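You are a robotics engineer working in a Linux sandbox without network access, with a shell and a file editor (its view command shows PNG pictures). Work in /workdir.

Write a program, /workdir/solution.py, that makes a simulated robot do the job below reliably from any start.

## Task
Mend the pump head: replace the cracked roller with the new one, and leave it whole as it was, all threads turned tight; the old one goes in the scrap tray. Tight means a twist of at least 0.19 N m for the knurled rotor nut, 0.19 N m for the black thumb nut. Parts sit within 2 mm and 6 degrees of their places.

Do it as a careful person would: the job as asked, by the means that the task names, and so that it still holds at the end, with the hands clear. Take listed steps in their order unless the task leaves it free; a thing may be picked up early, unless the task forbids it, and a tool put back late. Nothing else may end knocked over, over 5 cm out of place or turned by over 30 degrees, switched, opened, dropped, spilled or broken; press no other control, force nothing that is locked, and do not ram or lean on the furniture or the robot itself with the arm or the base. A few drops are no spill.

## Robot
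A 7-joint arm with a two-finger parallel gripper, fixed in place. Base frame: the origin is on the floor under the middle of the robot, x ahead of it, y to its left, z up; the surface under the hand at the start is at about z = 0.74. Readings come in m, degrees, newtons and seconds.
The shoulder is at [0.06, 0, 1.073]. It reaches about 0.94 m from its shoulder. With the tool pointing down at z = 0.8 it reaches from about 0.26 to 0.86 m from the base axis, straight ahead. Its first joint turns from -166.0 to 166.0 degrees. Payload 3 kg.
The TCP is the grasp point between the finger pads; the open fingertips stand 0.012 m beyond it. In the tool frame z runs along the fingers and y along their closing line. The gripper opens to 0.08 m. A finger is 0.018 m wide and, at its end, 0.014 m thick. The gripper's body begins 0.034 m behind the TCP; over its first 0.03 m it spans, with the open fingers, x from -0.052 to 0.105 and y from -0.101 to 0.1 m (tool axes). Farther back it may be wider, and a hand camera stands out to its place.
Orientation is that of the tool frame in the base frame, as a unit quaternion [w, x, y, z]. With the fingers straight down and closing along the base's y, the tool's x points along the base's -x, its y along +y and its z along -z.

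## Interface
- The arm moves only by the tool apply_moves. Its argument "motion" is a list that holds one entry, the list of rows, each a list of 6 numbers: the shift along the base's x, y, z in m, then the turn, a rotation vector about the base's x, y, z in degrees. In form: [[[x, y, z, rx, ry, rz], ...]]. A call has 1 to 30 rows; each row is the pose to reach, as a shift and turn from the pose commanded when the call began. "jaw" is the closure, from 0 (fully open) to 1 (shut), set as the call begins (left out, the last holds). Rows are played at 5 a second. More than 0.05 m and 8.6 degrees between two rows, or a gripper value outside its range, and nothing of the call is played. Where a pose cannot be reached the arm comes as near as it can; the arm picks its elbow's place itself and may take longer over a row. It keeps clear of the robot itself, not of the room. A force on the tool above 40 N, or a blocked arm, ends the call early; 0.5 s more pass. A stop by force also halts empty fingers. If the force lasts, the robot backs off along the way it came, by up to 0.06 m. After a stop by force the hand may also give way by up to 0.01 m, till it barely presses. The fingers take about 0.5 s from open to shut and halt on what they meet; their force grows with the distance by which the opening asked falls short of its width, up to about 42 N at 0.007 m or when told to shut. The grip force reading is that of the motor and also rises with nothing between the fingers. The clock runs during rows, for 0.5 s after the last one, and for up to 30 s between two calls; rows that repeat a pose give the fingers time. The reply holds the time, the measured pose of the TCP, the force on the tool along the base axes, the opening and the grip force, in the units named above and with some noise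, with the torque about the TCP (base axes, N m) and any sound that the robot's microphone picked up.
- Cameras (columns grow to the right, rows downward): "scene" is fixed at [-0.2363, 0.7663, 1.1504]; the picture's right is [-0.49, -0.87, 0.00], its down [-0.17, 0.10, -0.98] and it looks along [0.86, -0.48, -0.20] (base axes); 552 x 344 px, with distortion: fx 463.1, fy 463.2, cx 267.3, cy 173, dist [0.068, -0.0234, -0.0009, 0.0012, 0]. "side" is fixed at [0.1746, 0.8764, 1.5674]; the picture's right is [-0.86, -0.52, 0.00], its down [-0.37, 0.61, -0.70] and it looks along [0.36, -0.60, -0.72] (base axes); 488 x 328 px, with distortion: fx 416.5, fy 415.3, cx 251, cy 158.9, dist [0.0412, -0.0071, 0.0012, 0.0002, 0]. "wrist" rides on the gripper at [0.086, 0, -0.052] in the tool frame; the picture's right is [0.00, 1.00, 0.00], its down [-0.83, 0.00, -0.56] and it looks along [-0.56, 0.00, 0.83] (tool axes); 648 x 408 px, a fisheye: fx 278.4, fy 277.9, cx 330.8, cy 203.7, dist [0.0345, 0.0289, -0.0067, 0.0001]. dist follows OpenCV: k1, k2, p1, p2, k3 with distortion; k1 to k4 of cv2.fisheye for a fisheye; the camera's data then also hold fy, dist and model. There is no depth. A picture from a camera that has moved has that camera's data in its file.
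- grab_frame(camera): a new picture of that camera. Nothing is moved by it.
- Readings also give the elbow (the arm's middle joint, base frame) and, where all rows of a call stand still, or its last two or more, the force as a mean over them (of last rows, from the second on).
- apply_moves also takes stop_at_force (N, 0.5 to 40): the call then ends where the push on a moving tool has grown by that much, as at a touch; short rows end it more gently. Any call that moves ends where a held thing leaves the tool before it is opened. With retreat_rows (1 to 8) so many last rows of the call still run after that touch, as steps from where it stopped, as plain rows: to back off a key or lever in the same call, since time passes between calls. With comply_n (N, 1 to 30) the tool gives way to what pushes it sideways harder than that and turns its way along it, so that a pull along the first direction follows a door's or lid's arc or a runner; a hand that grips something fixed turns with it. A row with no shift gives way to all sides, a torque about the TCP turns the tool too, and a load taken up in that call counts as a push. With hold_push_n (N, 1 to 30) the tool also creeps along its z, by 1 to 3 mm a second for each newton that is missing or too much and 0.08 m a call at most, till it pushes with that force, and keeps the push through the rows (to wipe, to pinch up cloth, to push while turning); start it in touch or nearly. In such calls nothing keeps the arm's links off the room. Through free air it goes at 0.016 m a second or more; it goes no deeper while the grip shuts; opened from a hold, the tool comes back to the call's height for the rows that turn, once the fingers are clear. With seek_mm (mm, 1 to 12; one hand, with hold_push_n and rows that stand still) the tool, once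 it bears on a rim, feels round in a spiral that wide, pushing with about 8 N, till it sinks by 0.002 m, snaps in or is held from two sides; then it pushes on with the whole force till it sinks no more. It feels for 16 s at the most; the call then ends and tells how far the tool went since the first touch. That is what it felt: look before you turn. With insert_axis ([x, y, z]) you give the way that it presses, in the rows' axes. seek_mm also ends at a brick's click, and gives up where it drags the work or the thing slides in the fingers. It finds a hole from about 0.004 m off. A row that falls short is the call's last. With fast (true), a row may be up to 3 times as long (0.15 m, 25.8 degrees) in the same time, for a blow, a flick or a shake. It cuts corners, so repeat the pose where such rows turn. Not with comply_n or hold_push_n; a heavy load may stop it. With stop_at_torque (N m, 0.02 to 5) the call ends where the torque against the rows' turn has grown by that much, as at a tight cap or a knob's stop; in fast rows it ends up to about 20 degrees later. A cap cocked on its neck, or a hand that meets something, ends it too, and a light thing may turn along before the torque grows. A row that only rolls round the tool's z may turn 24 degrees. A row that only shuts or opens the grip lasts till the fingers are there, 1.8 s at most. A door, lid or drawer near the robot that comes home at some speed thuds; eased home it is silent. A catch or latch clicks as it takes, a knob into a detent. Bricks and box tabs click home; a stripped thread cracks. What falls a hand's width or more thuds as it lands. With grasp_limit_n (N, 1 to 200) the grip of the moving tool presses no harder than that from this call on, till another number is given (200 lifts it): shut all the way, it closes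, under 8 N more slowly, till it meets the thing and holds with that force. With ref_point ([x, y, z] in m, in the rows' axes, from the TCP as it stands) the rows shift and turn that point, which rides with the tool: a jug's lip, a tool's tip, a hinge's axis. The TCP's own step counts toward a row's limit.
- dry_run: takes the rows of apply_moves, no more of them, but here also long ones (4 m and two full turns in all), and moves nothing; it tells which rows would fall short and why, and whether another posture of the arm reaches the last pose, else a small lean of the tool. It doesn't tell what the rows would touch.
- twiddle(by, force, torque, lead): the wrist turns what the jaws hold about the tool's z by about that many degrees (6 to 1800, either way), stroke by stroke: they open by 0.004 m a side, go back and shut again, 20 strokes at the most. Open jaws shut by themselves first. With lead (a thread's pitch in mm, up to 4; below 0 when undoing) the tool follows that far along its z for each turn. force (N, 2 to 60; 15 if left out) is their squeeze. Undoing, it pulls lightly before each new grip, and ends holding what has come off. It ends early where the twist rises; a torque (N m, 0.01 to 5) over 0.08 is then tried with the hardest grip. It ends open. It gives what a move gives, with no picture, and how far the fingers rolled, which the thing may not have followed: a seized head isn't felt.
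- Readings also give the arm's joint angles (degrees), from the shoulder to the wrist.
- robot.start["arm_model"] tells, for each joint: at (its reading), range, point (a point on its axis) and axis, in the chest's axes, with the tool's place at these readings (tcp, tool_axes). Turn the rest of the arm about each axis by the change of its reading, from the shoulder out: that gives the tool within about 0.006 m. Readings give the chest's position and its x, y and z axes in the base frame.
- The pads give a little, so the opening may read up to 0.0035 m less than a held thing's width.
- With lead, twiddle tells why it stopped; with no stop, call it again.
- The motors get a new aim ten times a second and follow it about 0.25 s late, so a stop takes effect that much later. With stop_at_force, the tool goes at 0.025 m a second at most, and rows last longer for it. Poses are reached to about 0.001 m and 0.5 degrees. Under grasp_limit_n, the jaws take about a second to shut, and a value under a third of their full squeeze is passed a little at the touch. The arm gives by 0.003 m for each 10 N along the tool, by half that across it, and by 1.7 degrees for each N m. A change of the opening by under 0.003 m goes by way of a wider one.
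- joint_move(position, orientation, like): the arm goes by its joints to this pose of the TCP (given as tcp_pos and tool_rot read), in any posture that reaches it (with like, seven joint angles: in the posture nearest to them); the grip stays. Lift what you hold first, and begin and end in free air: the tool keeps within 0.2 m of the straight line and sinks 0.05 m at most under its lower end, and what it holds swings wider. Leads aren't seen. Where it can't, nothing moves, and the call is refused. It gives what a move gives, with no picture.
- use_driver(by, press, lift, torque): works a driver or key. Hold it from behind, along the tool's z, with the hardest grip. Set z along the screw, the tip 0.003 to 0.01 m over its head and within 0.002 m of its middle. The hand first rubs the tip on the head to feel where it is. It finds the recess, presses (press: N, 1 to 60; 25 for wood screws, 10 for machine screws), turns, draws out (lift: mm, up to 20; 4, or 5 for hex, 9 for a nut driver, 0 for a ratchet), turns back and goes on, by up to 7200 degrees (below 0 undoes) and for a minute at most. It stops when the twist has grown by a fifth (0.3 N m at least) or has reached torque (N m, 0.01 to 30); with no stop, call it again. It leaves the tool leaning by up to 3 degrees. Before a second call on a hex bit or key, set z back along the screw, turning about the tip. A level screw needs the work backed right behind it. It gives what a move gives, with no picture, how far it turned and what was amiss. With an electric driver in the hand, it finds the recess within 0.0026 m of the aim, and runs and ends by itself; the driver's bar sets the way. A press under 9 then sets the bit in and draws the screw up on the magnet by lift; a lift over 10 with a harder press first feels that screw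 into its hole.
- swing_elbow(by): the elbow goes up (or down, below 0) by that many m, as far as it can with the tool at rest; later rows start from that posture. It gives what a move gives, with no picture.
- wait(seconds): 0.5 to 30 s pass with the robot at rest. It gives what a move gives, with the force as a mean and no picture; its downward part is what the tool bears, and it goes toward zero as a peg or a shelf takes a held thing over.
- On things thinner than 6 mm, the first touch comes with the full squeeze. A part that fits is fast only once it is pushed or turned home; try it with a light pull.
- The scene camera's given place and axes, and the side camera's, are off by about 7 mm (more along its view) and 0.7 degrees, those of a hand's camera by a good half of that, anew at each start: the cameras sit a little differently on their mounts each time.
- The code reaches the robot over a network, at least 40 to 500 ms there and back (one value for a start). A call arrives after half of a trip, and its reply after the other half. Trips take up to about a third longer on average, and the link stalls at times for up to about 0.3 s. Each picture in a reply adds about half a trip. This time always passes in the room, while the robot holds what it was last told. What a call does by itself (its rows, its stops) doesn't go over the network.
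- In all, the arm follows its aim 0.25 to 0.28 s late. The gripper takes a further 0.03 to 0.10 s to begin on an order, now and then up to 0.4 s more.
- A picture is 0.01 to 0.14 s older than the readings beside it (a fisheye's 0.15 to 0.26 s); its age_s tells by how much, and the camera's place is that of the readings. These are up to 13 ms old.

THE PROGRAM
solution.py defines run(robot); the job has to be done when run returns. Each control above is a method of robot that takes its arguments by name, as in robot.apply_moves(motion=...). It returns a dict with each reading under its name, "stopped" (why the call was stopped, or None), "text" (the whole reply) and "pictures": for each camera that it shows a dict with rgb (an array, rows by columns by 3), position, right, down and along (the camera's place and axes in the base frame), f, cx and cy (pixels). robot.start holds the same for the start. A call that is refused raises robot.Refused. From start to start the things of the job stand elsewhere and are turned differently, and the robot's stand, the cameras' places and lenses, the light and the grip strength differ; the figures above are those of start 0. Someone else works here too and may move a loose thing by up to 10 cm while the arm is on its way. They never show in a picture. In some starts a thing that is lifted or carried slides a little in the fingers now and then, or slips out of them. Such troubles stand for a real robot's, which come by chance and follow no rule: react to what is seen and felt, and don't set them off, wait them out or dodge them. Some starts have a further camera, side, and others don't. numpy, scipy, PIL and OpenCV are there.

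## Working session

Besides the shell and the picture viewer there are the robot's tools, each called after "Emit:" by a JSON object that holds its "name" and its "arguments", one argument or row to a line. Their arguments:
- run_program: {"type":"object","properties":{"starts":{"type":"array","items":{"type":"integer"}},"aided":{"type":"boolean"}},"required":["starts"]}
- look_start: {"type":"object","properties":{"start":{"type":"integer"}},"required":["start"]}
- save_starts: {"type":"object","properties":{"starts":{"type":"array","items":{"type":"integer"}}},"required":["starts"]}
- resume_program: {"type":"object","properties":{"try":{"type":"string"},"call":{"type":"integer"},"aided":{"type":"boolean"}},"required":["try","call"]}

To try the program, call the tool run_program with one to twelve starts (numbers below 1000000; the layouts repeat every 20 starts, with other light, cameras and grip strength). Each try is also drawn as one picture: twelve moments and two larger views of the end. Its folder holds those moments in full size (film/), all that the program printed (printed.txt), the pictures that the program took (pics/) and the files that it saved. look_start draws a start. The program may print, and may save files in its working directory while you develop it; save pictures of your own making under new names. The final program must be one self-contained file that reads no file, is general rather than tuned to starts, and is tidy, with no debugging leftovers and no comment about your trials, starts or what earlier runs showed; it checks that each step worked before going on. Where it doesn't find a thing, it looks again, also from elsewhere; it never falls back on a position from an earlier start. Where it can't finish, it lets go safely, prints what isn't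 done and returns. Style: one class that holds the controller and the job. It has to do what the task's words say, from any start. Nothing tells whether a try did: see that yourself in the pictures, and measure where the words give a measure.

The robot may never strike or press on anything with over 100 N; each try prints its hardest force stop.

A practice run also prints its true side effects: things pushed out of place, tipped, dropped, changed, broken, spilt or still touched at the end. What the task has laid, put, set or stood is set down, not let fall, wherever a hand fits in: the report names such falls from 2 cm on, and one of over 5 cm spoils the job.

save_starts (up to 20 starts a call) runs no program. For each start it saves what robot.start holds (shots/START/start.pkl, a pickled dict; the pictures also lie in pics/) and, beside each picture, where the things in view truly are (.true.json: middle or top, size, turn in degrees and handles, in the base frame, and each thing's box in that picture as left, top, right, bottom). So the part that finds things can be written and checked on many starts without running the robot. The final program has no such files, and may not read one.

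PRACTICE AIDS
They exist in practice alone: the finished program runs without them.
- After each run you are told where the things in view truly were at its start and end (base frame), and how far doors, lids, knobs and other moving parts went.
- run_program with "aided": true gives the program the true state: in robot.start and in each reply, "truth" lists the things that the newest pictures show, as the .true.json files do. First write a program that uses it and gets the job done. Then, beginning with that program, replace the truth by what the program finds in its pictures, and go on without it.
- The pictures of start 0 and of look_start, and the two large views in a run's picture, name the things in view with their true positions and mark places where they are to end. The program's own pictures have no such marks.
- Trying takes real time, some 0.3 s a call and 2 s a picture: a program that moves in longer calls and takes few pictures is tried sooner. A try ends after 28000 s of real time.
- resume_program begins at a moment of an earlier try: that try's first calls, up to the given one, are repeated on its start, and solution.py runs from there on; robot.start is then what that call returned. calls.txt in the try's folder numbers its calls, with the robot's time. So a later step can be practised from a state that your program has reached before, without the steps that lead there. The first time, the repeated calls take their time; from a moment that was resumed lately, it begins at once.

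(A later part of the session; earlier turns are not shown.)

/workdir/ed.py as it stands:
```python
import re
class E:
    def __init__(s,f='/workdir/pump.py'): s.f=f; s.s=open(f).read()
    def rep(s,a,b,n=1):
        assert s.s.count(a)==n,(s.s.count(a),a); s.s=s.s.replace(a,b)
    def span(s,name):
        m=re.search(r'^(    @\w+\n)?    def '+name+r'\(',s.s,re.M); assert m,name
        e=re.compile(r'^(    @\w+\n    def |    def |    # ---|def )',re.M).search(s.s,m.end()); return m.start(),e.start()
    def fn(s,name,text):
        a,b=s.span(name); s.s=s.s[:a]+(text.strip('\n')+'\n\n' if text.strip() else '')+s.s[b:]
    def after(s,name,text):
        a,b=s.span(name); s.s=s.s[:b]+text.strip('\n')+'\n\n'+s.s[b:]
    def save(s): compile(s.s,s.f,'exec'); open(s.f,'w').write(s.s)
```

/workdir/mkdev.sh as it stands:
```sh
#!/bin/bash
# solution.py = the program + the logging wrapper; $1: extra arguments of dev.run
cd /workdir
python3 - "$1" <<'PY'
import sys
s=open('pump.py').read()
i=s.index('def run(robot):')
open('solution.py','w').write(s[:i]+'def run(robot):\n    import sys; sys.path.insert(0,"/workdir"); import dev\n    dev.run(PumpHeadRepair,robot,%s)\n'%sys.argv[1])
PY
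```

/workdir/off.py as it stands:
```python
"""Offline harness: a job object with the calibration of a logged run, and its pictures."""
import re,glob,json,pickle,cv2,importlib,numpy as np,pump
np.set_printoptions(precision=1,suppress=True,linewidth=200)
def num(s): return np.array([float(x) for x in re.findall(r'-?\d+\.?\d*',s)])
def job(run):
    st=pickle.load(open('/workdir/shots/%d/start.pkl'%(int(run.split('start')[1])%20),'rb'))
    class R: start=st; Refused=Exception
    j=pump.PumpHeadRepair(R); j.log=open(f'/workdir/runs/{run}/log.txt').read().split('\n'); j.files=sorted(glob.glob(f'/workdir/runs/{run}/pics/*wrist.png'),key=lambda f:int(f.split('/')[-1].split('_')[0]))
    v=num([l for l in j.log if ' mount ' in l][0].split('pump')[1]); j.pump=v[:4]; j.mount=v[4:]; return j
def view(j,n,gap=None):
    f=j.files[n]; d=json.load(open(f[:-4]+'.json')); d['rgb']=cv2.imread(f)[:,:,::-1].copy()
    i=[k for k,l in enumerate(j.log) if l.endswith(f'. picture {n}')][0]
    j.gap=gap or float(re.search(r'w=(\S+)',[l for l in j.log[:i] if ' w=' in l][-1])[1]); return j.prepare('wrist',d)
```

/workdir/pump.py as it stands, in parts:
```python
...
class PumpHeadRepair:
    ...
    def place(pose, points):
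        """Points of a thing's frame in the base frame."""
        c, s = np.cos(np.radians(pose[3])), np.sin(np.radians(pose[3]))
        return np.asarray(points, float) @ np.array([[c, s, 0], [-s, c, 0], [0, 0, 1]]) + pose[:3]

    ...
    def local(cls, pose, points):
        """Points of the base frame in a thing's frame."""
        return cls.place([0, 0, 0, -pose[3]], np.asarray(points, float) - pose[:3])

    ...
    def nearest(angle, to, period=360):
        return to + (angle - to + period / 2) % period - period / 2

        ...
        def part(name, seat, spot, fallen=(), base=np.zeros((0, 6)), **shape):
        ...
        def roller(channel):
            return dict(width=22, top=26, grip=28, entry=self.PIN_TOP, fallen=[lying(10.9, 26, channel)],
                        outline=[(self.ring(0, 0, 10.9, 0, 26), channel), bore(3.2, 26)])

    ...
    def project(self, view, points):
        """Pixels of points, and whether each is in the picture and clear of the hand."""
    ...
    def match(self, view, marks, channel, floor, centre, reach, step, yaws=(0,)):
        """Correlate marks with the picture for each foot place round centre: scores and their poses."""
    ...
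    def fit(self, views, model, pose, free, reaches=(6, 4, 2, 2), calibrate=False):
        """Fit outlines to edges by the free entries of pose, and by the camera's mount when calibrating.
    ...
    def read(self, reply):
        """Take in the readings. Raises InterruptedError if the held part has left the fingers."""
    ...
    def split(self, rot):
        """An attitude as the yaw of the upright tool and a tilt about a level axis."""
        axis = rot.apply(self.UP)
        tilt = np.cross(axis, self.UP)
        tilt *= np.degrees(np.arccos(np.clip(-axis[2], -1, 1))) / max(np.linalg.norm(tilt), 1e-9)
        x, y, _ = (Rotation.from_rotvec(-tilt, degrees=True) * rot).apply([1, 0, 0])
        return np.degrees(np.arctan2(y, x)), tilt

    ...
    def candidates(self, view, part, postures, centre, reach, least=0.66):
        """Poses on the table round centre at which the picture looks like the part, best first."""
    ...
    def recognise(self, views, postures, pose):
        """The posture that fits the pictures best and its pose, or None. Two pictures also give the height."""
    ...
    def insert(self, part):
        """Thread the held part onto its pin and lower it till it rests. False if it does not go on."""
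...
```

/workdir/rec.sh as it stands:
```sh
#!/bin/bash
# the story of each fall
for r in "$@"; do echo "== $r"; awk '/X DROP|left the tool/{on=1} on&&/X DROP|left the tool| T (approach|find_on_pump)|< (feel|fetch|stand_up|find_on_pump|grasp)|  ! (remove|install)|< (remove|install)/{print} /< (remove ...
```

```bash
cd /workdir && ./rec.sh runs/032_start150 runs/032_start145 | cut -c1-150; for r in 150 145; do echo == $r; grep -nE 'passed its limit|< stance' runs/032_start$r/log.txt | cut -c1-150 | grep -B1 'passed its'; done; awk '$1>=404' runs/032_start150/log.txt | grep -E 'TOUCH|passed|< stance|< grasp|T approach|fetch' | cut -c1-170
```

```text
== runs/032_start150
206 X DROP spacer [ -0.3 -94.8 165.6]
218 < feel spacer = None
227 < find_on_pump spacer = None
238 T approach spacer spacer [ 3.3 -93. 0. ] err [ 1.2 1.8 -0.6] tilt 0
258 T approach spacer spacer [ 105. -245. 0.] err [ 0.6 1. -0.6] tilt 0
266 < remove spacer = None
379 X DROP rotor nut [-24.6 -97.8 151. ]
390 < feel rotor nut = None
399 < find_on_pump rotor nut = None
410 T approach rotor nut rotor nut [-24.5 -94.5 0. ] err [ 1.2 1.1 -0.6] tilt 0
411 < grasp rotor nut = False
423 T approach rotor nut rotor nut [-25.1 -94.7 0. ] err [ 0.7 1.4 -0.6] tilt 0
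424 < grasp rotor nut = False
437 T approach rotor nut rotor nut [-24.8 -96.2 0. ] err [-0.2 0.1 -0.6] tilt 0
438 < grasp rotor nut = False
451 T approach rotor nut rotor nut [-24.5 -94.7 0. ] err [ 1.1 1. -0.6] tilt 0
452 < grasp rotor nut = False
460 T approach rotor nut rotor nut [-23.7 -95.8 0. ] err [ 0.9 -0.3 -0.6] tilt 0
461 < grasp rotor nut = False
473 T approach rotor nut rotor nut [-24.8 -94.5 0. ] err [ 1. 1.3 -0.6] tilt 0
474 < grasp rotor nut = False
486 T approach rotor nut rotor nut [-24.6 -94.8 0. ] err [ 1. 1. -0.6] tilt 0
487 < grasp rotor nut = False
498 T approach rotor nut rotor nut [-24.9 -96.3 0. ] err [-0.3 0.1 -0.6] tilt 0
499 < grasp rotor nut = False
511 T approach rotor nut rotor nut [-24.8 -95.4 0. ] err [ 0.4 0.7 -0.6] tilt 0
512 < grasp rotor nut = False
525 T approach rotor nut rotor nut [-24.7 -96.3 0. ] err [-0.1 0. -0.6] tilt 0
526 < grasp rotor nut = False
538 T approach rotor nut rotor nut [-23.9 -96. 0. ] err [ 0.7 -0.3 -0.6] tilt 0
539 < grasp rotor nut = False
551 T approach rotor nut rotor nut [-24.4 -94.9 0. ] err [ 1.1 0.8 -0.6] tilt 0
552 < grasp rotor nut = False
552 ! remove RuntimeError('the rotor nut could not be picked up')
== runs/032_start145
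315 X DROP rotor nut [-23.6 -92.6 149.7]
326 < feel rotor nut = None
335 < find_on_pump rotor nut = None
346 T approach rotor nut rotor nut [-22.8 -89.6 0. ] err [ 0.9 1.1 -1. ] tilt 0
375 T approach rotor nut rotor nut [ 24.7 -174.7 0. ] err [ 0.9 0.4 -1. ] tilt 0
384 < remove rotor nut = None
411 X DROP rotor plate [ 69.4 -123.3 148.7]
423 < feel rotor plate = None
432 < find_on_pump rotor plate = None
443 T approach rotor plate rotor plate [ 70.4 -122.4 0. ] err [ 0.3 -5.2 -1. ] tilt 0
460 T approach rotor plate rotor plate [ -46.4 -174.4 0. ] err [ 0.1 -4.9 -1. ] tilt 0
469 < remove rotor plate = None
528 X DROP new roller [ -2.5 -3.5 172.2]
539 < feel new roller = None
548 < find_on_pump new roller = None
576 T approach new roller lying [ -31.8 -148.4 0. ] err [-0.2 0. 2. ] tilt 90
587 < fetch new roller = False
587 < stand_up new roller = None
596 T approach new roller lying [ -29.7 -146.3 0. ] err [0.8 0. 0. ] tilt 90
612 < fetch new roller = True
612 < stand_up new roller = None
624 T approach new roller lying [ 261.9 -198.8 2.7] err [0. 0.1 4.7] tilt 90
634 < stand_up new roller = None
646 T approach new roller new roller [ 263.4 -198.2 0. ] err [ 0.5 0.5 -1. ] tilt 0
669 < feel new roller = 0.76
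669 < install new roller = None
927 X DROP thumb nut [ 54.9 -112.1 149.4]
941 < feel thumb nut = None
950 < find_on_pump thumb nut = None
961 T approach thumb nut thumb nut [ 55. -111.3 0. ] err [ 0.3 0.6 -1. ] tilt 0
979 T approach thumb nut thumb nut [ 34.8 -246.8 0. ] err [-0.1 0.4 -1. ] tilt 0
1041 < feel thumb nut = 0.86
1041 < install thumb nut = None
== 150
== 145
944: 576 1058.7       < stance new roller = (606.86, 0) cpu 0.0
956: 586 1085.8       . apply 2 {'jaw': 1.0} [ -30.8 -147.9   34.5] j7=-21 F=[-0.4 -0.8  1.4] Mz=-0.01 w=0.0 r 1: the force on the tool passed its lim
 408  657.3      . apply 4 {'stop_at_force': 4} [-24.3 -96.2  79.4] j7=78 F=[-1.6 -1.6  2.7] Mz=0.02 w=35.9 r 4: TOUCH  
 410  658.5     T approach rotor nut rotor nut [-24.5 -94.5   0. ] err [ 1.2  1.1 -0.6] tilt 0
 411  660.2      . apply 13 {'stop_at_force': 4} [-24.3 -96.3  79.4] j7=77 F=[0.1 0.  0.2] Mz=0.0 w=35.7 r 2: TOUCH  
 411  660.2     < grasp rotor nut = False cpu 0.0
 415  665.1      < stance rotor nut = (600.62, -30) cpu 0.1
 421  678.1      . apply 4 {'stop_at_force': 4} [-23.9 -97.   77.3] j7=-89 F=[-0.5 -0.6  0.3] Mz=-0.04 w=36.0 r 4: TOUCH  
 423  679.3     T approach rotor nut rotor nut [-25.1 -94.7   0. ] err [ 0.7  1.4 -0.6] tilt 0
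 424  681.0      . apply 13 {'stop_at_force': 4} [-24.4 -97.   73.5] j7=-89 F=[-0.3  0.4  0.4] Mz=0.0 w=36.0 r 3: TOUCH  
 424  681.0     < grasp rotor nut = False cpu 0.0
 428  685.9      < stance rotor nut = (390.62, 30) cpu 0.1
 435  703.0      . apply 4 {'stop_at_force': 4} [-24.6 -95.8  79.4] j7=-115 F=[-0.1 -0.6  0.3] Mz=-0.03 w=36.0 r 4: TOUCH  
 437  704.3     T approach rotor nut rotor nut [-24.8 -96.2   0. ] err [-0.2  0.1 -0.6] tilt 0
 438  705.9      . apply 13 {'stop_at_force': 4} [-24.6 -95.8  79.3] j7=-115 F=[ 0.  -0.8  1.1] Mz=0.01 w=36.1 r 2: TOUCH  
 438  705.9     < grasp rotor nut = False cpu 0.0
 443  714.7      < stance rotor nut = (570.62, -15) cpu 0.1
 451  728.7     T approach rotor nut rotor nut [-24.5 -94.7   0. ] err [ 1.1  1.  -0.6] tilt 0
 452  731.3      . apply 12 {'stop_at_force': 4} [-23.5 -95.1  54.9] j7=15 F=[0.9 0.6 0.2] Mz=0.0 w=36.0 r 7: TOUCH  
 452  731.3     < grasp rotor nut = False cpu 0.0
 456  736.0      < stance rotor nut = (540.62, 0) cpu 0.1
 458  745.4      . apply 30 {'stop_at_force': 4} [-24.7 -94.8  84.9] j7=36 F=[-0.1 -0.3  0.1] Mz=0.02 w=36.0 r 30: TOUCH  
 460  746.5     T approach rotor nut rotor nut [-23.7 -95.8   0. ] err [ 0.9 -0.3 -0.6] tilt 0
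 461  748.2      . apply 15 {'stop_at_force': 4} [-24.7 -95.   84.9] j7=36 F=[0.2 0.  1.5] Mz=-0.01 w=36.0 r 2: TOUCH  
 461  748.2     < grasp rotor nut = False cpu 0.0
 465  753.3      < stance rotor nut = (600.62, -30) cpu 0.1
 471  766.3      . apply 4 {'stop_at_force': 4} [-24.7 -95.7  79.4] j7=-116 F=[-0.4 -0.9  1.2] Mz=-0.03 w=36.0 r 4: TOUCH  
 473  767.4     T approach rotor nut rotor nut [-24.8 -94.5   0. ] err [ 1.   1.3 -0.6] tilt 0
 474  769.1      . apply 13 {'stop_at_force': 4} [-24.6 -95.8  79.4] j7=-116 F=[-1.  -0.4  0.4] Mz=0.03 w=35.9 r 2: TOUCH  
 474  769.1     < grasp rotor nut = False cpu 0.0
 478  774.0      < stance rotor nut = (570.62, -30) cpu 0.1
 484  786.9      . apply 4 {'stop_at_force': 4} [-24.8 -95.   80.1] j7=48 F=[-0.4  0.4 -0.4] Mz=0.01 w=35.6 r 3: TOUCH  
 486  788.0     T approach rotor nut rotor nut [-24.6 -94.8   0. ] err [ 1.   1.  -0.6] tilt 0
 487  789.8      . apply 13 {'stop_at_force': 4} [-24.9 -95.1  80. ] j7=48 F=[-0.5 -0.8  2. ] Mz=0.0 w=35.8 r 2: TOUCH  
 487  789.8     < grasp rotor nut = False cpu 0.0
 491  794.8      < stance rotor nut = (345.62, 10) cpu 0.1
 496  807.7      . apply 30 {'stop_at_force': 4} [-24.7 -96.  110.7] j7=-108 F=[-0.5 -0.1  0.9] Mz=0.01 w=35.8 r 26: TOUCH  
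 498  808.9     T approach rotor nut rotor nut [-24.9 -96.3   0. ] err [-0.3  0.1 -0.6] tilt 0
 499  810.5      . apply 22 {'stop_at_force': 4} [-24.6 -95.7 110.6] j7=-108 F=[-3.2 -3.9  3.1] Mz=0.15 w=35.8 r 2: TOUCH  
 499  810.5     < grasp rotor nut = False cpu 0.0
 503  817.4      < stance rotor nut = (600.62, -15) cpu 0.1
 511  831.4     T approach rotor nut rotor nut [-24.8 -95.4   0. ] err [ 0.4  0.7 -0.6] tilt 0
 512  834.8      . apply 12 {'stop_at_force': 4} [-24.4 -95.3  37.6] j7=-42 F=[-0.3 -1.6 -0.4] Mz=-0.03 w=35.8 r 11: the force on the tool passed its limit at 40 N (the r
 512  834.8     < grasp rotor nut = False cpu 0.0
 516  839.8      < stance rotor nut = (390.62, 30) cpu 0.1
 523  856.6      . apply 4 {'stop_at_force': 4} [-23.9 -96.   79.5] j7=-132 F=[-3.3 -3.7  4.2] Mz=0.1 w=35.8 r 4: TOUCH  
 525  857.8     T approach rotor nut rotor nut [-24.7 -96.3   0. ] err [-0.1  0.  -0.6] tilt 0
 526  859.4      . apply 13 {'stop_at_force': 4} [-23.9 -96.   79.5] j7=-132 F=[-0.3 -0.5  0.2] Mz=0.01 w=35.8 r 2: TOUCH  
 526  859.4     < grasp rotor nut = False cpu 0.0
 531  868.5      < stance rotor nut = (525.62, -15) cpu 0.1
 536  879.8      . apply 30 {'stop_at_force': 4} [-25.1 -95.9 109.5] j7=74 F=[-0.4 -0.9 -0.4] Mz=-0.01 w=35.8 r 26: the force on the tool passed its limit at 40 N (the re
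 538  880.9     T approach rotor nut rotor nut [-23.9 -96.    0. ] err [ 0.7 -0.3 -0.6] tilt 0
 539  882.6      . apply 21 {'stop_at_force': 4} [-25.  -95.6 109.1] j7=75 F=[ 0.1  0.7 -1.1] Mz=0.01 w=35.8 r 2: TOUCH  
 539  882.6     < grasp rotor nut = False cpu 0.0
 543  887.9      < stance rotor nut = (570.62, -15) cpu 0.1
 551  901.9     T approach rotor nut rotor nut [-24.4 -94.9   0. ] err [ 1.1  0.8 -0.6] tilt 0
 552  905.5      . apply 12 {'stop_at_force': 4} [-25.  -95.   36.3] j7=14 F=[-1.1 -1.2  2.4] Mz=0.0 w=35.8 r 12: TOUCH  
 552  905.5     < grasp rotor nut = False cpu 0.0
```

```bash
cd /workdir && n=$(grep 'X DROP cracked' runs/032_start155/log.txt | awk '{print $1}'); awk -v n=$n '$1>=n && $1<n+60' runs/032_start155/log.txt | grep -vE '\. (wait|apply)|track_pump| pump \[' | cut -c1-170 | head -50; grep ' tray \[' runs/032_start155/log.txt
```

```text
 482  836.1     X DROP cracked roller [181.8 -23.7 150. ]
 484  839.5    ! carry InterruptedError('the cracked roller slipped out of the fingers')
 484  839.5   ! discard InterruptedError('the cracked roller slipped out of the fingers')
 484  839.5   > feel cracked roller
 488  846.5     . picture 77
 494  861.1   < feel cracked roller = None cpu 0.1
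 494  861.1   > retrieve cracked roller
 494  861.1    > find_on_pump cracked roller
 497  865.7      . picture 78
 500  868.7     . picture 79
 503  872.5     . picture 80
 503  872.5    < find_on_pump cracked roller = None cpu 0.6
 503  872.5    > pick_up cracked roller 2 postures
 503  872.5     > approach cracked roller 2 postures ()
 506  877.1      . picture 81
 506  877.1      < candidates cracked roller = ([767.9 237.9 739.3 374.7], [758.9 267.9 739.3 389.7]) cpu 0.0
 506  877.1      < recognise = (lying, [769.9 241.7 739.3 467.7]) cpu 0.2
 506  877.1      < stance cracked roller = (539.70, 0) cpu 0.1
 506  877.1      > free_spot cracked roller
 509  882.0       . picture 82
 509  882.0      < free_spot cracked roller = [612.3 198.1 739.3 314.7] cpu 0.1
 514  893.8      . picture 83
 514  893.8      < recognise = (lying, [772.6 243.4 729.9 468.3]) cpu 0.5
 514  893.8      < recognise = None cpu 0.2
 514  893.8      < recognise = None cpu 0.3
 518  900.6      . picture 84
 518  900.6      < candidates cracked roller = ([766.4 242.4 739.3 314.7]) cpu 0.0
 518  900.6      < recognise = (lying, [770.1 242.  739.3 468.1]) cpu 0.2
 518  900.6      < stance cracked roller = (539.70, 0) cpu 0.0
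 523  912.3      . picture 85
 523  912.3      < recognise = None cpu 0.5
 523  912.3      < recognise = None cpu 0.2
 527  919.3      . picture 86
 527  919.3      < candidates cracked roller = ([757.4 238.3 739.3 359.7], [748.4 269.8 739.3 449.7]) cpu 0.8
 527  919.3      < candidates cracked roller = ([757.4 239.8 739.3 359.7]) cpu 0.0
 527  919.3      < candidates cracked roller = ([746.9 272.8 739.3 359.7]) cpu 0.0
 530  923.8      . picture 87
 530  923.8      < candidates cracked roller = ([764.9 233.8 739.3 359.7]) cpu 0.8
 530  923.8      < candidates cracked roller = ([764.9 233.8 739.3 359.7]) cpu 0.0
 533  928.3      . picture 88
 533  928.3      < candidates cracked roller = ([767.9 241.3 739.3 314.7]) cpu 0.6
 533  928.3      < candidates cracked roller = ([767.9 241.3 739.3 314.7]) cpu 0.0
 536  932.6      . picture 89
 536  932.6      < candidates cracked roller = ([763.4 245.8 739.3 359.7], [749.9 280.3 739.3 314.7]) cpu 0.7
 536  932.6      < candidates cracked roller = ([763.4 245.8 739.3 359.7]) cpu 0.0
 536  932.6      < candidates cracked roller = ([752.9 277.3 739.3 359.7]) cpu 0.0
 539  937.0      . picture 90
 539  937.0      < candidates cracked roller = ([757.4 251.8 739.3 359.7], [743.9 283.3 739.3 314.7]) cpu 0.8
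 539  937.0      < candidates cracked roller = ([757.4 251.8 739.3 359.7]) cpu 0.0
 539  937.0      < candidates cracked roller = ([745.4 281.8 739.3 434.7]) cpu 0.0
  48   65.8   tray [767.7 256.7 739.3 110. ] [191.  -25.1   0. ]
```

```bash
cd /workdir && cat > tmp/e22.py <<'P'
import sys; sys.path.insert(0,'/workdir')
import off,cv2,numpy as np
ims=[]
for run,ns,true in (('032_start155',(81,83,89),(747,289)),):
  j=off.job(run); part=j.old_roller
  for n in ns:
    v=off.view(j,n); p,_=j.project(v,np.array([[760,268,750.]])); x,y=p[0].astype(int); r=110 if n==83 else 60
    im=cv2.getRectSubPix(v['rgb'].astype(np.uint8),(2*r,2*r),(float(x),float(y))); ims.append(cv2.resize(im,(480,480),interpolation=cv2.INTER_CUBIC))
    for po in part.postures:
        s,ps=j.match(v,po.marks,part.channel,part.floor,np.array([*true,739.3]),9,1.5,np.arange(0,po.period or 1,15))
        print(n,po.lying,s.max().round(2),ps.reshape(-1,4)[s.argmax()], j.fit([v],po.outline,np.array([*true,739.3,0]),(0,1),(5,4,2,2)))
cv2.imwrite('tmp/b155.png',np.hstack(ims)[:,:,::-1])
P
python3 tmp/e22.py
```

```text
81 False 0.65 [747.  292.  739.3   0. ] (array([748.2, 290.2, 739.3,   0. ]), np.float64(0.8333333333333334))
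81 True 0.65 [748.5 290.5 739.3   0. ] (array([746.7, 295.2, 739.3,   0. ]), np.float64(0.32142857142857145))
83 False 0.56 [751.5 293.5 739.3   0. ] (array([749.8, 290.8, 739.3,   0. ]), np.float64(0.9))
83 True 0.63 [750.  280.  739.3   0. ] (array([746.4, 289.2, 739.3,   0. ]), np.float64(0.10714285714285714))
89 False 0.72 [750.  280.  739.3   0. ] (array([749. , 287.7, 739.3,   0. ]), np.float64(0.75))
89 True 0.66 [751.5 280.  739.3   0. ] (array([750.3, 287.1, 739.3,   0. ]), np.float64(0.5))
```

View /workdir/tmp/b155.png

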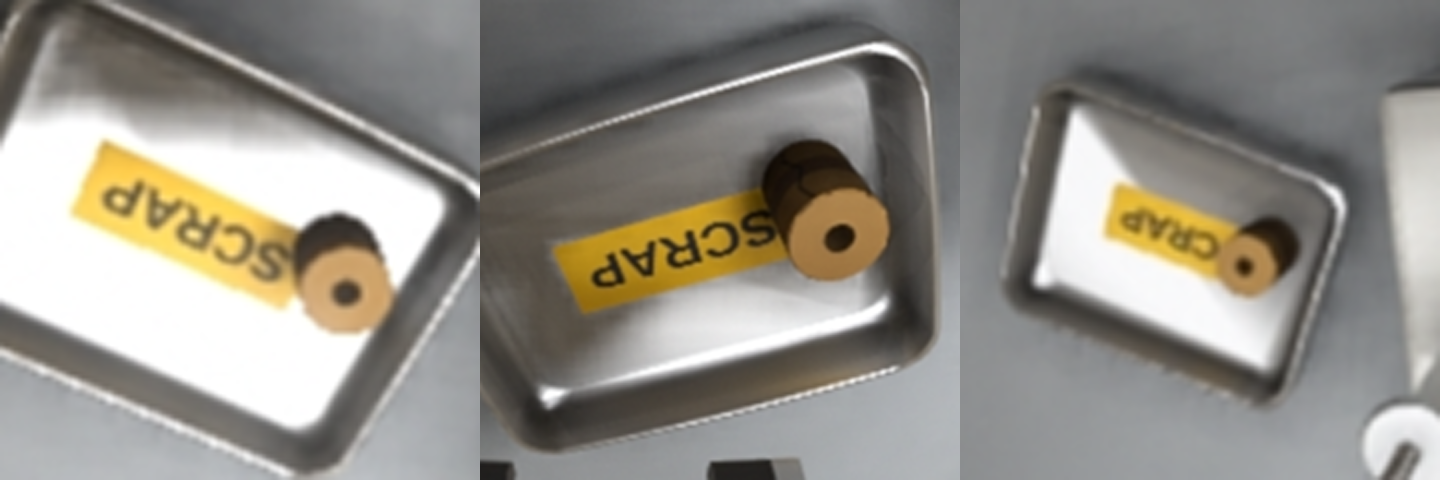

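```bash
cd /workdir && grep -H 'T approach cracked' runs/*/log.txt | sed -E 's/ +/ /g' | cut -c1-150; grep -H 'DROP cracked' runs/*/log.txt | sed -E 's/ +/ /g'; cat tmp/e15.py | head -30
```

```text
runs/025_start111/log.txt: 632 1075.5 T approach cracked roller cracked roller [169.7 142.1 0. ] err [-0.2 0.6 -0.3] tilt 180
runs/025_start114/log.txt: 528 915.6 T approach cracked roller lying [ 44.5 174.9 0. ] err [-0.7 -0.2 2.4] tilt 90
runs/025_start114/log.txt: 550 964.8 T approach cracked roller lying [ 44.4 174.6 0. ] err [-0.9 -0.3 2.4] tilt 90
runs/025_start114/log.txt: 572 1014.3 T approach cracked roller lying [ 44.6 174.8 0. ] err [-0.6 -0.3 2.4] tilt 90
runs/025_start114/log.txt: 594 1063.7 T approach cracked roller lying [ 44.5 174.8 0. ] err [-0.7 -0.3 2.4] tilt 90
runs/025_start114/log.txt: 616 1113.3 T approach cracked roller lying [ 44.3 174.5 0. ] err [-1. -0.3 2.4] tilt 90
runs/025_start114/log.txt: 638 1163.0 T approach cracked roller lying [ 44.5 174.9 0. ] err [-0.7 -0.2 2.4] tilt 90
runs/025_start114/log.txt: 660 1212.3 T approach cracked roller lying [ 44.5 174.7 0. ] err [-0.8 -0.4 2.4] tilt 90
runs/025_start114/log.txt: 682 1261.7 T approach cracked roller lying [ 44.5 174.8 0. ] err [-0.7 -0.3 2.4] tilt 90
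runs/025_start114/log.txt: 704 1311.1 T approach cracked roller lying [ 44.5 174.9 0. ] err [-0.6 -0.2 2.4] tilt 90
runs/025_start114/log.txt: 726 1360.5 T approach cracked roller lying [ 44.4 174.6 0. ] err [-0.9 -0.3 2.4] tilt 90
runs/025_start114/log.txt: 748 1409.8 T approach cracked roller lying [ 44.4 174.8 0. ] err [-0.8 -0.2 2.4] tilt 90
runs/025_start114/log.txt: 770 1459.0 T approach cracked roller lying [ 44.5 174.7 0. ] err [-0.7 -0.4 2.4] tilt 90
runs/025_start115/log.txt: 431 816.0 T approach cracked roller lying [ 268.5 -202.4 0. ] err [1.1 0.3 1. ] tilt 90
runs/025_start115/log.txt: 450 865.9 T approach cracked roller cracked roller [ 266.9 -201.6 0. ] err [ 0.5 1. -1. ] tilt 180
runs/025_start120/log.txt: 671 1247.3 T approach cracked roller cracked roller [121.5 -58.2 0. ] err [ 0.7 -0.6 -0. ] tilt 0
runs/025_start120/log.txt: 689 1290.6 T approach cracked roller cracked roller [ 123.2 -176.2 0. ] err [-0.2 0.4 -0. ] tilt 0
runs/025_start123/log.txt: 426 737.4 T approach cracked roller lying [142.5 -54.6 2.9] err [0.6 0.9 2.8] tilt 90
runs/025_start123/log.txt: 450 796.2 T approach cracked roller lying [ 251.6 -213.9 0. ] err [ 1.7 0.2 -0.1] tilt 90
runs/025_start123/log.txt: 479 856.5 T approach cracked roller cracked roller [ 245.4 -297.9 0. ] err [ 0.7 0.4 -1.1] tilt 0
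runs/025_start129/log.txt: 474 924.1 T approach cracked roller lying [247.7 -46. 0. ] err [0.6 0.1 3.6] tilt 90
runs/025_start129/log.txt: 498 985.6 T approach cracked roller lying [ 253.5 -201. 0. ] err [0.1 0.4 4.6] tilt 90
runs/025_start129/log.txt: 517 1036.4 T approach cracked roller cracked roller [ 252.7 -199.6 0. ] err [ 0.5 1. -0.4] tilt 0
runs/029_start142/log.txt: 494 854.6 T approach cracked roller lying [ 165.4 -104.3 0. ] err [-0.1 0.1 3.7] tilt 90
runs/029_start142/log.txt: 518 911.8 T approach cracked roller lying [ 274.6 -255.7 0. ] err [0.4 0.6 4.7] tilt 90
runs/029_start142/log.txt: 540 968.6 T approach cracked roller cracked roller [ 274.8 -254.2 0. ] err [ 0.5 -0.4 -0.3] tilt 0
runs/029_start146/log.txt: 596 1159.6 T approach cracked roller cracked roller [121.8 -5.1 0. ] err [ 0. 0.1 -0.7] tilt 0
runs/029_start146/log.txt: 614 1200.6 T approach cracked roller cracked roller [ 124.7 -173.7 0. ] err [ 0.6 0. -0.7] tilt 0
runs/030_start154/log.txt: 560 1105.2 T approach cracked roller lying [ 257.8 -202.1 0. ] err [ 0.6 -0.4 2.4] tilt 90
runs/030_start154/log.txt: 583 1162.8 T approach cracked roller cracked roller [ 257.2 -203.4 0. ] err [ 1.3 0.1 -0.6] tilt 180
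runs/032_start151/log.txt: 616 1064.5 T approach cracked roller cracked roller [229.9 85.7 4.2] err [ 0.3 -0.6 -0.4] tilt 0
runs/025_start111/log.txt: 601 1025.1 X DROP cracked roller [130.2 33.6 215.1]
runs/025_start114/log.txt: 482 839.6 X DROP cracked roller [107.2 -16.7 214.3]
runs/025_start115/log.txt: 391 730.1 X DROP cracked roller [ 65.6 -15.5 214.8]
runs/025_start120/log.txt: 640 1192.6 X DROP cracked roller [150.4 -73. 186.4]
runs/025_start123/log.txt: 396 689.4 X DROP cracked roller [117.4 -13.3 213.7]
runs/025_start129/log.txt: 432 845.6 X DROP cracked roller [ 73.7 2.8 213.4]
runs/029_start142/log.txt: 461 802.3 X DROP cracked roller [ 88.7 0.6 212.7]
runs/029_start146/log.txt: 564 1098.1 X DROP cracked roller [100.1 -35.1 189.7]
runs/030_start150/log.txt: 533 891.6 X DROP cracked roller [ 58.5 -8.8 212.7]
runs/030_start151/log.txt: 521 862.6 X DROP cracked roller [229.8 85.6 74.6]
runs/030_start154/log.txt: 378 722.9 X DROP cracked roller [140. -19.1 151.2]
runs/030_start155/log.txt: 522 935.9 X DROP cracked roller [180.8 -26.6 150.4]
runs/032_start151/log.txt: 579 994.2 X DROP cracked roller [229.3 86.1 76.6]
runs/032_start155/log.txt: 482 836.1 X DROP cracked roller [181.8 -23.7 150. ]
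import glob,re,numpy as np
rows=[]; nst=0; nsl=0
for f in sorted(glob.glob('/workdir/runs/0[12]*/log.txt')):
    L=open(f).read().split('\n')
    if not any('> survey' in l for l in L): continue
    nst+=1; got=False; tg=0; drop=-99
    for i,l in enumerate(L):
        if not l.split() or not l.split()[0].isdigit(): continue
        if '< grasp' in l and 'True' in l or '< unscrew' in l: tg=float(l.split()[1])
        if 'X DROP' in l: drop=i
        m=re.search(r"! (\w+) InterruptedError\('the (.*?) slipped",l)
        if m and 'InterruptedError' not in L[i-1] and i-drop>4:
            p=[x for x in L[:i] if ' j7=' in x][-1]
            pos=re.search(r'\[([^\]]*)\] j7',p)[1]
            step=[x for x in L[:i] if re.search(r'> (remove|install)',x)][-1].split('>')[1].split()[0]
            land=next((x for x in L[i:] if re.search(r'T (approach|find_on_pump)|< feel .* = -?\d|! (remove|install)',x)),'')
            land=re.sub(r' +',' ',' '.join(land.split()[2:])); land=re.sub(r'err \[.*?\]|cpu.*','',land)
            print(f.split('/')[-2][:3],f.split('/')[-2][9:],step[:3],m[2][:9].ljust(9),m[1][:8].ljust(8),f"{float(l.split()[1])-tg:4.1f}s",re.sub(' +',' ',pos).ljust(22),land[:70]); got=True
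    nsl+=got
print(nst,nsl)
```

```bash
cd /workdir && cat > tmp/e23.py <<'P'
import sys; sys.path.insert(0,'/workdir')
import off,cv2,numpy as np,re,glob
cases=[]
for f in sorted(glob.glob('runs/*/log.txt')):
    run=f.split('/')[1]; L=open(f).read().split('\n'); last=None
    for i,l in enumerate(L):
        m=re.search(r'T approach cracked roller (.*?) (\[.*\]) err (\[.*\]) tilt (\d+)',l)
        if not m: continue
        uv=off.num(m[2])
        if last is not None and np.hypot(*(uv-last)[:2])<3: continue
        last=uv
        s=[k for k in range(i) if '> approach' in L[k]][-1]
        st=[k for k in range(s,i) if '< stance' in L[k]][-1]
        far=int([x for x in L[:st] if '. picture' in x][-1].split()[-1])
        pump=off.num([x for x in L[:i] if re.search(r' pump \[',x)][-1].split('pump')[1])[:4]
        cases.append((run,far,pump,uv,int(m[4])))
cases+=[('032_start155',n,None,(747,289),0) for n in (81,84,88,89)]
for run in ('030_start151','030_start155'):
    L=open(f'runs/{run}/log.txt').read().split('\n'); i=next(k for k,l in enumerate(L) if '> approach cracked' in l)
    print(run,[l for l in L[i:] if '. picture' in l][:2])
CH={'Y':[.5,.5,-1],'O':[2,-2.6,.6],'O2':[2,-2.2,.2],'R':[2,-2,0],'O3':[2,-3,1]}
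ims=[]
for run,n,pump,uv,tilt in cases:
    j=off.job(run)
    if pump is not None: j.pump=pump; c=j.place(pump,[*uv[:2],0])
    else: c=np.array([*uv,j.pump[2]])
    v=off.view(j,n); part=j.old_roller; out=[]
    for k,ch in CH.items():
        ms=[j.match(v,po.marks,np.array(ch),part.floor,c,60,1.5,np.arange(0,po.period or 1,15)) for po in part.postures]
        s,ps=map(np.vstack,zip(*ms)); d=np.linalg.norm(ps[...,:2]-c[:2],axis=-1)
        b=ps.reshape(-1,4)[(s*(d<15)).argmax()]
        out.append(f"{k} {s[d<15].max():.2f}@{np.hypot(*(b-np.r_[c,0])[:2]):4.1f}/{s[d>22].max():.2f}")
    print(run,n,tilt,' '.join(out))
    p,_=j.project(v,c[None]+[0,0,13]); ims.append(cv2.resize(cv2.getRectSubPix(v['rgb'].astype(np.uint8),(70,70),tuple(map(float,p[0]))),(210,210),interpolation=cv2.INTER_CUBIC))
while len(ims)%7: ims.append(0*ims[0])
cv2.imwrite('tmp/b23.png',np.vstack([np.hstack(ims[i:i+7]) for i in range(0,len(ims),7)])[:,:,::-1])
P
python3 tmp/e23.py
```

```text
030_start151 [' 545  901.9      . picture 90', ' 548  904.7      . picture 91']
030_start155 [' 548  979.4      . picture 85', ' 551  983.4       . picture 86']
025_start111 91 180 Y 0.88@ 1.5/0.81 O 0.61@13.8/0.35 O2 0.80@ 1.5/0.38 R 0.85@ 1.5/0.63 O3 0.37@10.9/0.38
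025_start114 79 90 Y 0.87@ 4.5/0.23 O 0.69@ 4.7/0.15 O2 0.83@ 4.7/0.19 R 0.87@ 4.5/0.21 O3 0.39@ 5.4/0.13
025_start115 63 90 Y 0.89@ 4.7/0.13 O 0.70@ 4.7/0.05 O2 0.85@ 4.7/0.08 R 0.89@ 4.7/0.09 O3 0.39@ 7.5/0.06
025_start120 95 0 Y 0.89@ 0.0/0.34 O 0.69@ 1.5/0.61 O2 0.84@ 0.0/0.60 R 0.88@ 0.0/0.60 O3 0.37@ 3.0/0.61
025_start120 98 0 Y 0.90@ 0.0/0.75 O 0.65@ 0.0/0.79 O2 0.83@ 4.2/0.80 R 0.88@ 4.2/0.80 O3 0.26@ 7.5/0.79
025_start123 60 90 Y 0.89@ 0.0/0.81 O 0.70@ 1.5/0.25 O2 0.85@ 0.0/0.35 R 0.88@ 0.0/0.59 O3 0.42@ 4.5/0.35
025_start123 64 90 Y 0.89@ 3.4/0.21 O 0.67@ 2.1/0.20 O2 0.83@ 2.1/0.23 R 0.88@ 2.1/0.24 O3 0.36@ 3.4/0.16
025_start123 68 0 Y 0.89@ 0.0/0.16 O 0.69@ 1.5/0.16 O2 0.84@ 1.5/0.18 R 0.88@ 1.5/0.19 O3 0.40@ 1.5/0.12
025_start129 73 90 Y 0.90@ 1.5/0.47 O 0.69@ 1.5/0.29 O2 0.84@ 2.1/0.28 R 0.89@ 1.5/0.42 O3 0.38@ 6.7/0.32
025_start129 76 90 Y 0.89@ 3.4/0.12 O 0.69@ 3.4/0.09 O2 0.84@ 3.4/0.10 R 0.88@ 3.4/0.11 O3 0.40@ 4.2/0.08
029_start142 81 90 Y 0.84@ 3.4/0.09 O 0.66@ 5.4/0.05 O2 0.80@ 3.4/0.07 R 0.84@ 3.4/0.08 O3 0.40@ 7.5/0.06
029_start142 85 90 Y 0.89@ 4.5/0.71 O 0.69@ 0.0/0.75 O2 0.84@ 4.5/0.76 R 0.88@ 4.5/0.76 O3 0.39@ 1.5/0.75
029_start146 90 0 Y 0.89@ 0.0/0.27 O 0.65@ 1.5/0.19 O2 0.82@ 0.0/0.22 R 0.87@ 0.0/0.25 O3 0.31@10.1/0.31
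029_start146 93 0 Y 0.89@ 1.5/0.74 O 0.65@ 4.7/0.79 O2 0.82@ 1.5/0.79 R 0.87@ 1.5/0.80 O3 0.29@ 1.5/0.79
030_start154 98 90 Y 0.88@ 1.5/0.19 O 0.70@ 1.5/0.12 O2 0.84@ 1.5/0.16 R 0.88@ 1.5/0.18 O3 0.41@ 2.1/0.10
032_start151 98 0 Y 0.63@13.8/0.84 O 0.58@ 6.4/0.35 O2 0.68@ 5.4/0.44 R 0.66@ 5.4/0.67 O3 0.40@10.1/0.49
032_start155 81 0 Y 0.65@ 3.0/0.82 O 0.55@ 1.5/0.16 O2 0.69@ 2.1/0.46 R 0.72@ 2.1/0.64 O3 0.36@ 4.5/0.33
032_start155 84 0 Y 0.65@ 3.0/0.81 O 0.55@ 1.5/0.19 O2 0.69@ 2.1/0.49 R 0.72@ 2.1/0.66 O3 0.36@ 6.2/0.31
032_start155 88 0 Y 0.63@ 1.5/0.77 O 0.54@ 1.5/0.10 O2 0.67@ 1.5/0.45 R 0.70@ 1.5/0.60 O3 0.34@ 0.0/0.23
032_start155 89 0 Y 0.72@ 9.5/0.79 O 0.54@ 2.1/0.24 O2 0.71@ 4.2/0.39 R 0.74@ 3.4/0.61 O3 0.28@ 9.5/0.41
```

View /workdir/tmp/b23.png

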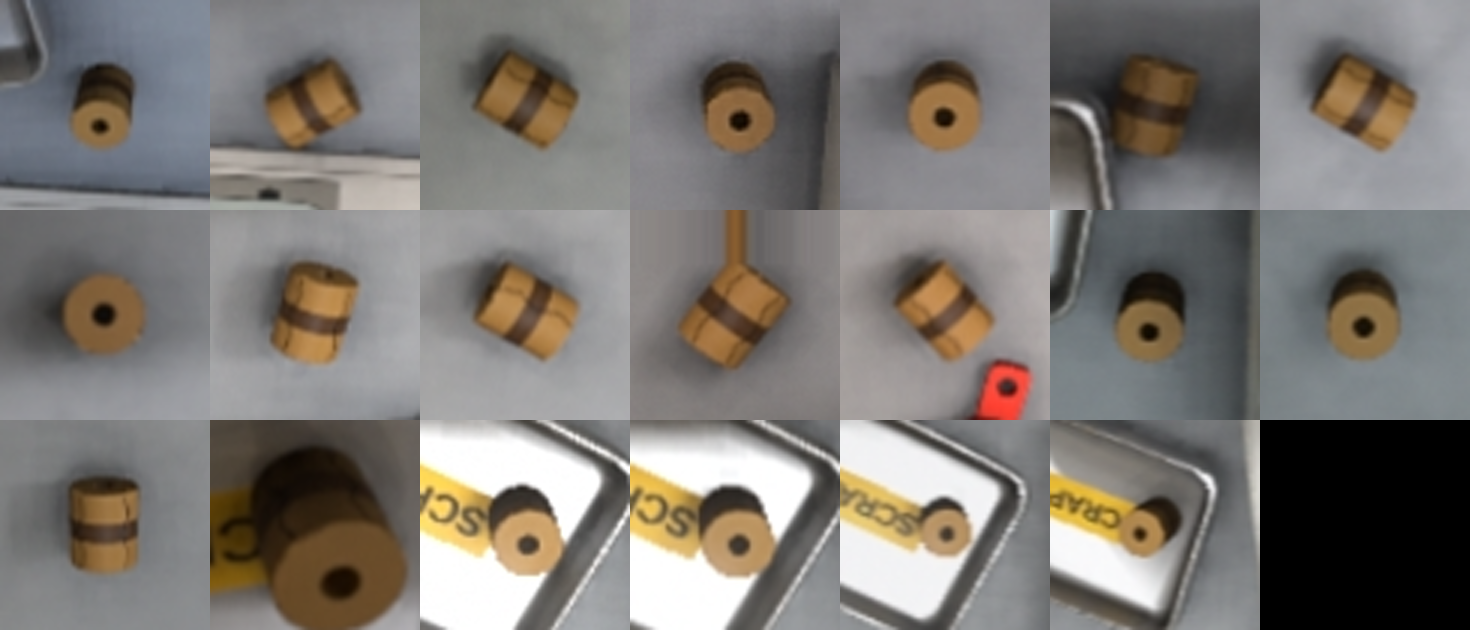

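```bash
cd /workdir && sed -i "s/^CH=.*/CH={'O2':[4,-4.4,.4],'O4':[4,-4.6,.6],'O5':[6,-6.9,.9],'O6':[6,-7.2,1.2]}/" tmp/e23.py && python3 tmp/e23.py && cat > tmp/e24.py <<'P'
import sys; sys.path.insert(0,'/workdir')
import off,cv2,numpy as np,re
for run in ('030_start151','030_start155','032_start151','032_start155'):
    j=off.job(run); L=j.log; i=next(k for k,l in enumerate(L) if '> approach cracked' in l)
    j.pump=off.num([x for x in L[:i] if re.search(r' pump \[',x)][-1].split('pump')[1])[:4]
    tray=off.num([x for x in L if re.search(r' tray \[',x)][0].split('tray')[1])[:4]
    n=int([l for l in L[i:] if '. picture' in l][0].split()[-1]); v=off.view(j,n); part=j.old_roller
    for ch in ([.5,.5,-1],[6,-6.9,.9]):
        part.channel=np.array(ch)
        for c in j.candidates(v,part,part.postures,tray,60):
            r=j.recognise([v],part.postures,c); print(run,ch[0],j.local(tray,c[:3]),r and (r[0].lying,j.local(tray,r[1][:3])))
P
python3 tmp/e24.py
```

```text
030_start151 [' 545  901.9      . picture 90', ' 548  904.7      . picture 91']
030_start155 [' 548  979.4      . picture 85', ' 551  983.4       . picture 86']
025_start111 91 180 O2 0.92@ 1.5/0.59 O4 0.91@ 1.5/0.43 O5 0.94@ 1.5/0.51 O6 0.93@ 1.5/0.48
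025_start114 79 90 O2 0.93@ 2.1/0.34 O4 0.92@ 2.1/0.32 O5 0.95@ 1.5/0.42 O6 0.94@ 1.5/0.41
025_start115 63 90 O2 0.95@ 4.7/0.10 O4 0.94@ 4.7/0.10 O5 0.97@ 4.7/0.14 O6 0.96@ 4.7/0.15
025_start120 95 0 O2 0.95@ 0.0/0.65 O4 0.94@ 0.0/0.65 O5 0.97@ 0.0/0.66 O6 0.96@ 1.5/0.66
025_start120 98 0 O2 0.95@ 1.5/0.80 O4 0.93@ 1.5/0.80 O5 0.97@ 1.5/0.80 O6 0.96@ 1.5/0.80
025_start123 60 90 O2 0.95@ 0.0/0.55 O4 0.94@ 2.1/0.35 O5 0.97@ 2.1/0.46 O6 0.96@ 2.1/0.38
025_start123 64 90 O2 0.94@ 2.1/0.31 O4 0.93@ 2.1/0.31 O5 0.96@ 5.4/0.34 O6 0.95@ 5.4/0.33
025_start123 68 0 O2 0.95@ 1.5/0.24 O4 0.94@ 1.5/0.24 O5 0.97@ 1.5/0.26 O6 0.97@ 1.5/0.26
025_start129 73 90 O2 0.95@ 2.1/0.47 O4 0.94@ 3.4/0.37 O5 0.97@ 3.0/0.48 O6 0.96@ 3.4/0.50
025_start129 76 90 O2 0.95@ 3.0/0.15 O4 0.93@ 2.1/0.15 O5 0.97@ 2.1/0.17 O6 0.96@ 2.1/0.17
029_start142 81 90 O2 0.90@ 3.4/0.10 O4 0.89@ 3.4/0.10 O5 0.92@ 3.4/0.15 O6 0.91@ 3.4/0.15
029_start142 85 90 O2 0.95@ 3.0/0.76 O4 0.94@ 3.0/0.76 O5 0.97@ 1.5/0.76 O6 0.96@ 1.5/0.76
029_start146 90 0 O2 0.94@ 0.0/0.37 O4 0.93@ 0.0/0.35 O5 0.97@ 0.0/0.43 O6 0.96@ 0.0/0.42
029_start146 93 0 O2 0.94@ 1.5/0.80 O4 0.93@ 1.5/0.80 O5 0.97@ 1.5/0.80 O6 0.96@ 1.5/0.80
030_start154 98 90 O2 0.95@ 1.5/0.20 O4 0.94@ 2.1/0.20 O5 0.97@ 2.1/0.22 O6 0.96@ 2.1/0.22
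032_start151 98 0 O2 0.82@ 5.4/0.62 O4 0.84@ 5.4/0.50 O5 0.89@ 5.4/0.59 O6 0.90@ 6.4/0.49
032_start155 81 0 O2 0.85@ 1.5/0.67 O4 0.85@ 1.5/0.55 O5 0.90@ 1.5/0.67 O6 0.90@ 1.5/0.47
032_start155 84 0 O2 0.84@ 2.1/0.70 O4 0.84@ 2.1/0.58 O5 0.89@ 2.1/0.69 O6 0.90@ 2.1/0.51
032_start155 88 0 O2 0.84@ 1.5/0.67 O4 0.84@ 1.5/0.58 O5 0.89@ 1.5/0.70 O6 0.90@ 1.5/0.59
032_start155 89 0 O2 0.87@ 2.1/0.61 O4 0.87@ 2.1/0.45 O5 0.93@ 2.1/0.59 O6 0.92@ 1.5/0.49
030_start151 0.5 [11.3 -5.   0. ] None
030_start151 6 [-25.5  -6.2   0. ] (False, array([-26.1,  -4.3,   0. ]))
030_start155 0.5 [-13.6   6.5   0. ] (True, array([-14.3,   3.5,   0. ]))
030_start155 0.5 [23.5  7.4  0. ] None
030_start155 6 [24.5 10.2  0. ] (False, array([26.5, 13.1,  0. ]))
030_start155 6 [-15.    7.1   0. ] (True, array([-14.4,   3.5,   0. ]))
032_start151 0.5 [11.3 -5.   0. ] (True, array([10.3, -1.8,  0. ]))
032_start151 0.5 [-25.5  -6.2   0. ] (False, array([-25.8,  -5.2,   0. ]))
032_start151 6 [-25.5  -6.2   0. ] (False, array([-25.9,  -5.3,   0. ]))
032_start155 0.5 [-13.6   6.5   0. ] (True, array([-14.9,   3. ,   0. ]))
032_start155 0.5 [41.   7.4  0. ] (False, array([38.1,  6.9,  0. ]))
032_start155 6 [36.3  7.6  0. ] (False, array([38.1,  6.9,  0. ]))
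032_start155 6 [-16.9   6.2   0. ] (True, array([-14.9,   3. ,   0. ]))
```

```bash
cd /workdir && python3 - <<'P'
from ed import E
e=E()
e.rep("""    YELLOW = np.array([0.5, 0.5, -1])
""","""    YELLOW = np.array([0.5, 0.5, -1])
    ORANGE = np.array([1, -1.2, 0.2])
""")
e.rep("""(110, -175), channel=self.YELLOW, **roller(self.YELLOW),""","""(110, -175), channel=self.ORANGE, floor=0.025, **roller(self.YELLOW),""")
e.rep("""            failures = sum(1 + 2 * (abs(lean - bad_lean) < 10) for bad_yaw, bad_lean in shunned
                           if abs(self.nearest(yaw - bad_yaw, 0, 180)) < 25)
""","""            failures = sum((abs(self.nearest(yaw - bad_yaw, 0, 180)) < 25)
                           + 3 * (abs(self.nearest(yaw - bad_yaw, 0)) + abs(lean - bad_lean) < 10)
                           for bad_yaw, bad_lean in shunned)
""")
e.rep("""middle[2] + self.FINGERTIP + part.top / 2 + 1:""","""middle[2] + self.FINGERTIP + min(part.top / 2, 8) + 1:""")
e.save()
P
awk 'length>120' pump.py; grep -n "shunned.append" pump.py
./mkdev.sh "chance={'thumb nut':0.15,'spacer':0.2,'rotor nut':0.35,'rotor plate':0.6,'new roller':0.6,'cracked roller':0.6,'cover':0.3},seed=3"
```

```text
1057:                shunned.append((yaw, part.lean))
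1068:        shunned.append((yaw, lean))
1096:                shunned.append((yaw, self.LEANS[0]))
1117:            shunned.append((yaw, lean))
1174:                shunned.append((yaw, lean))
```

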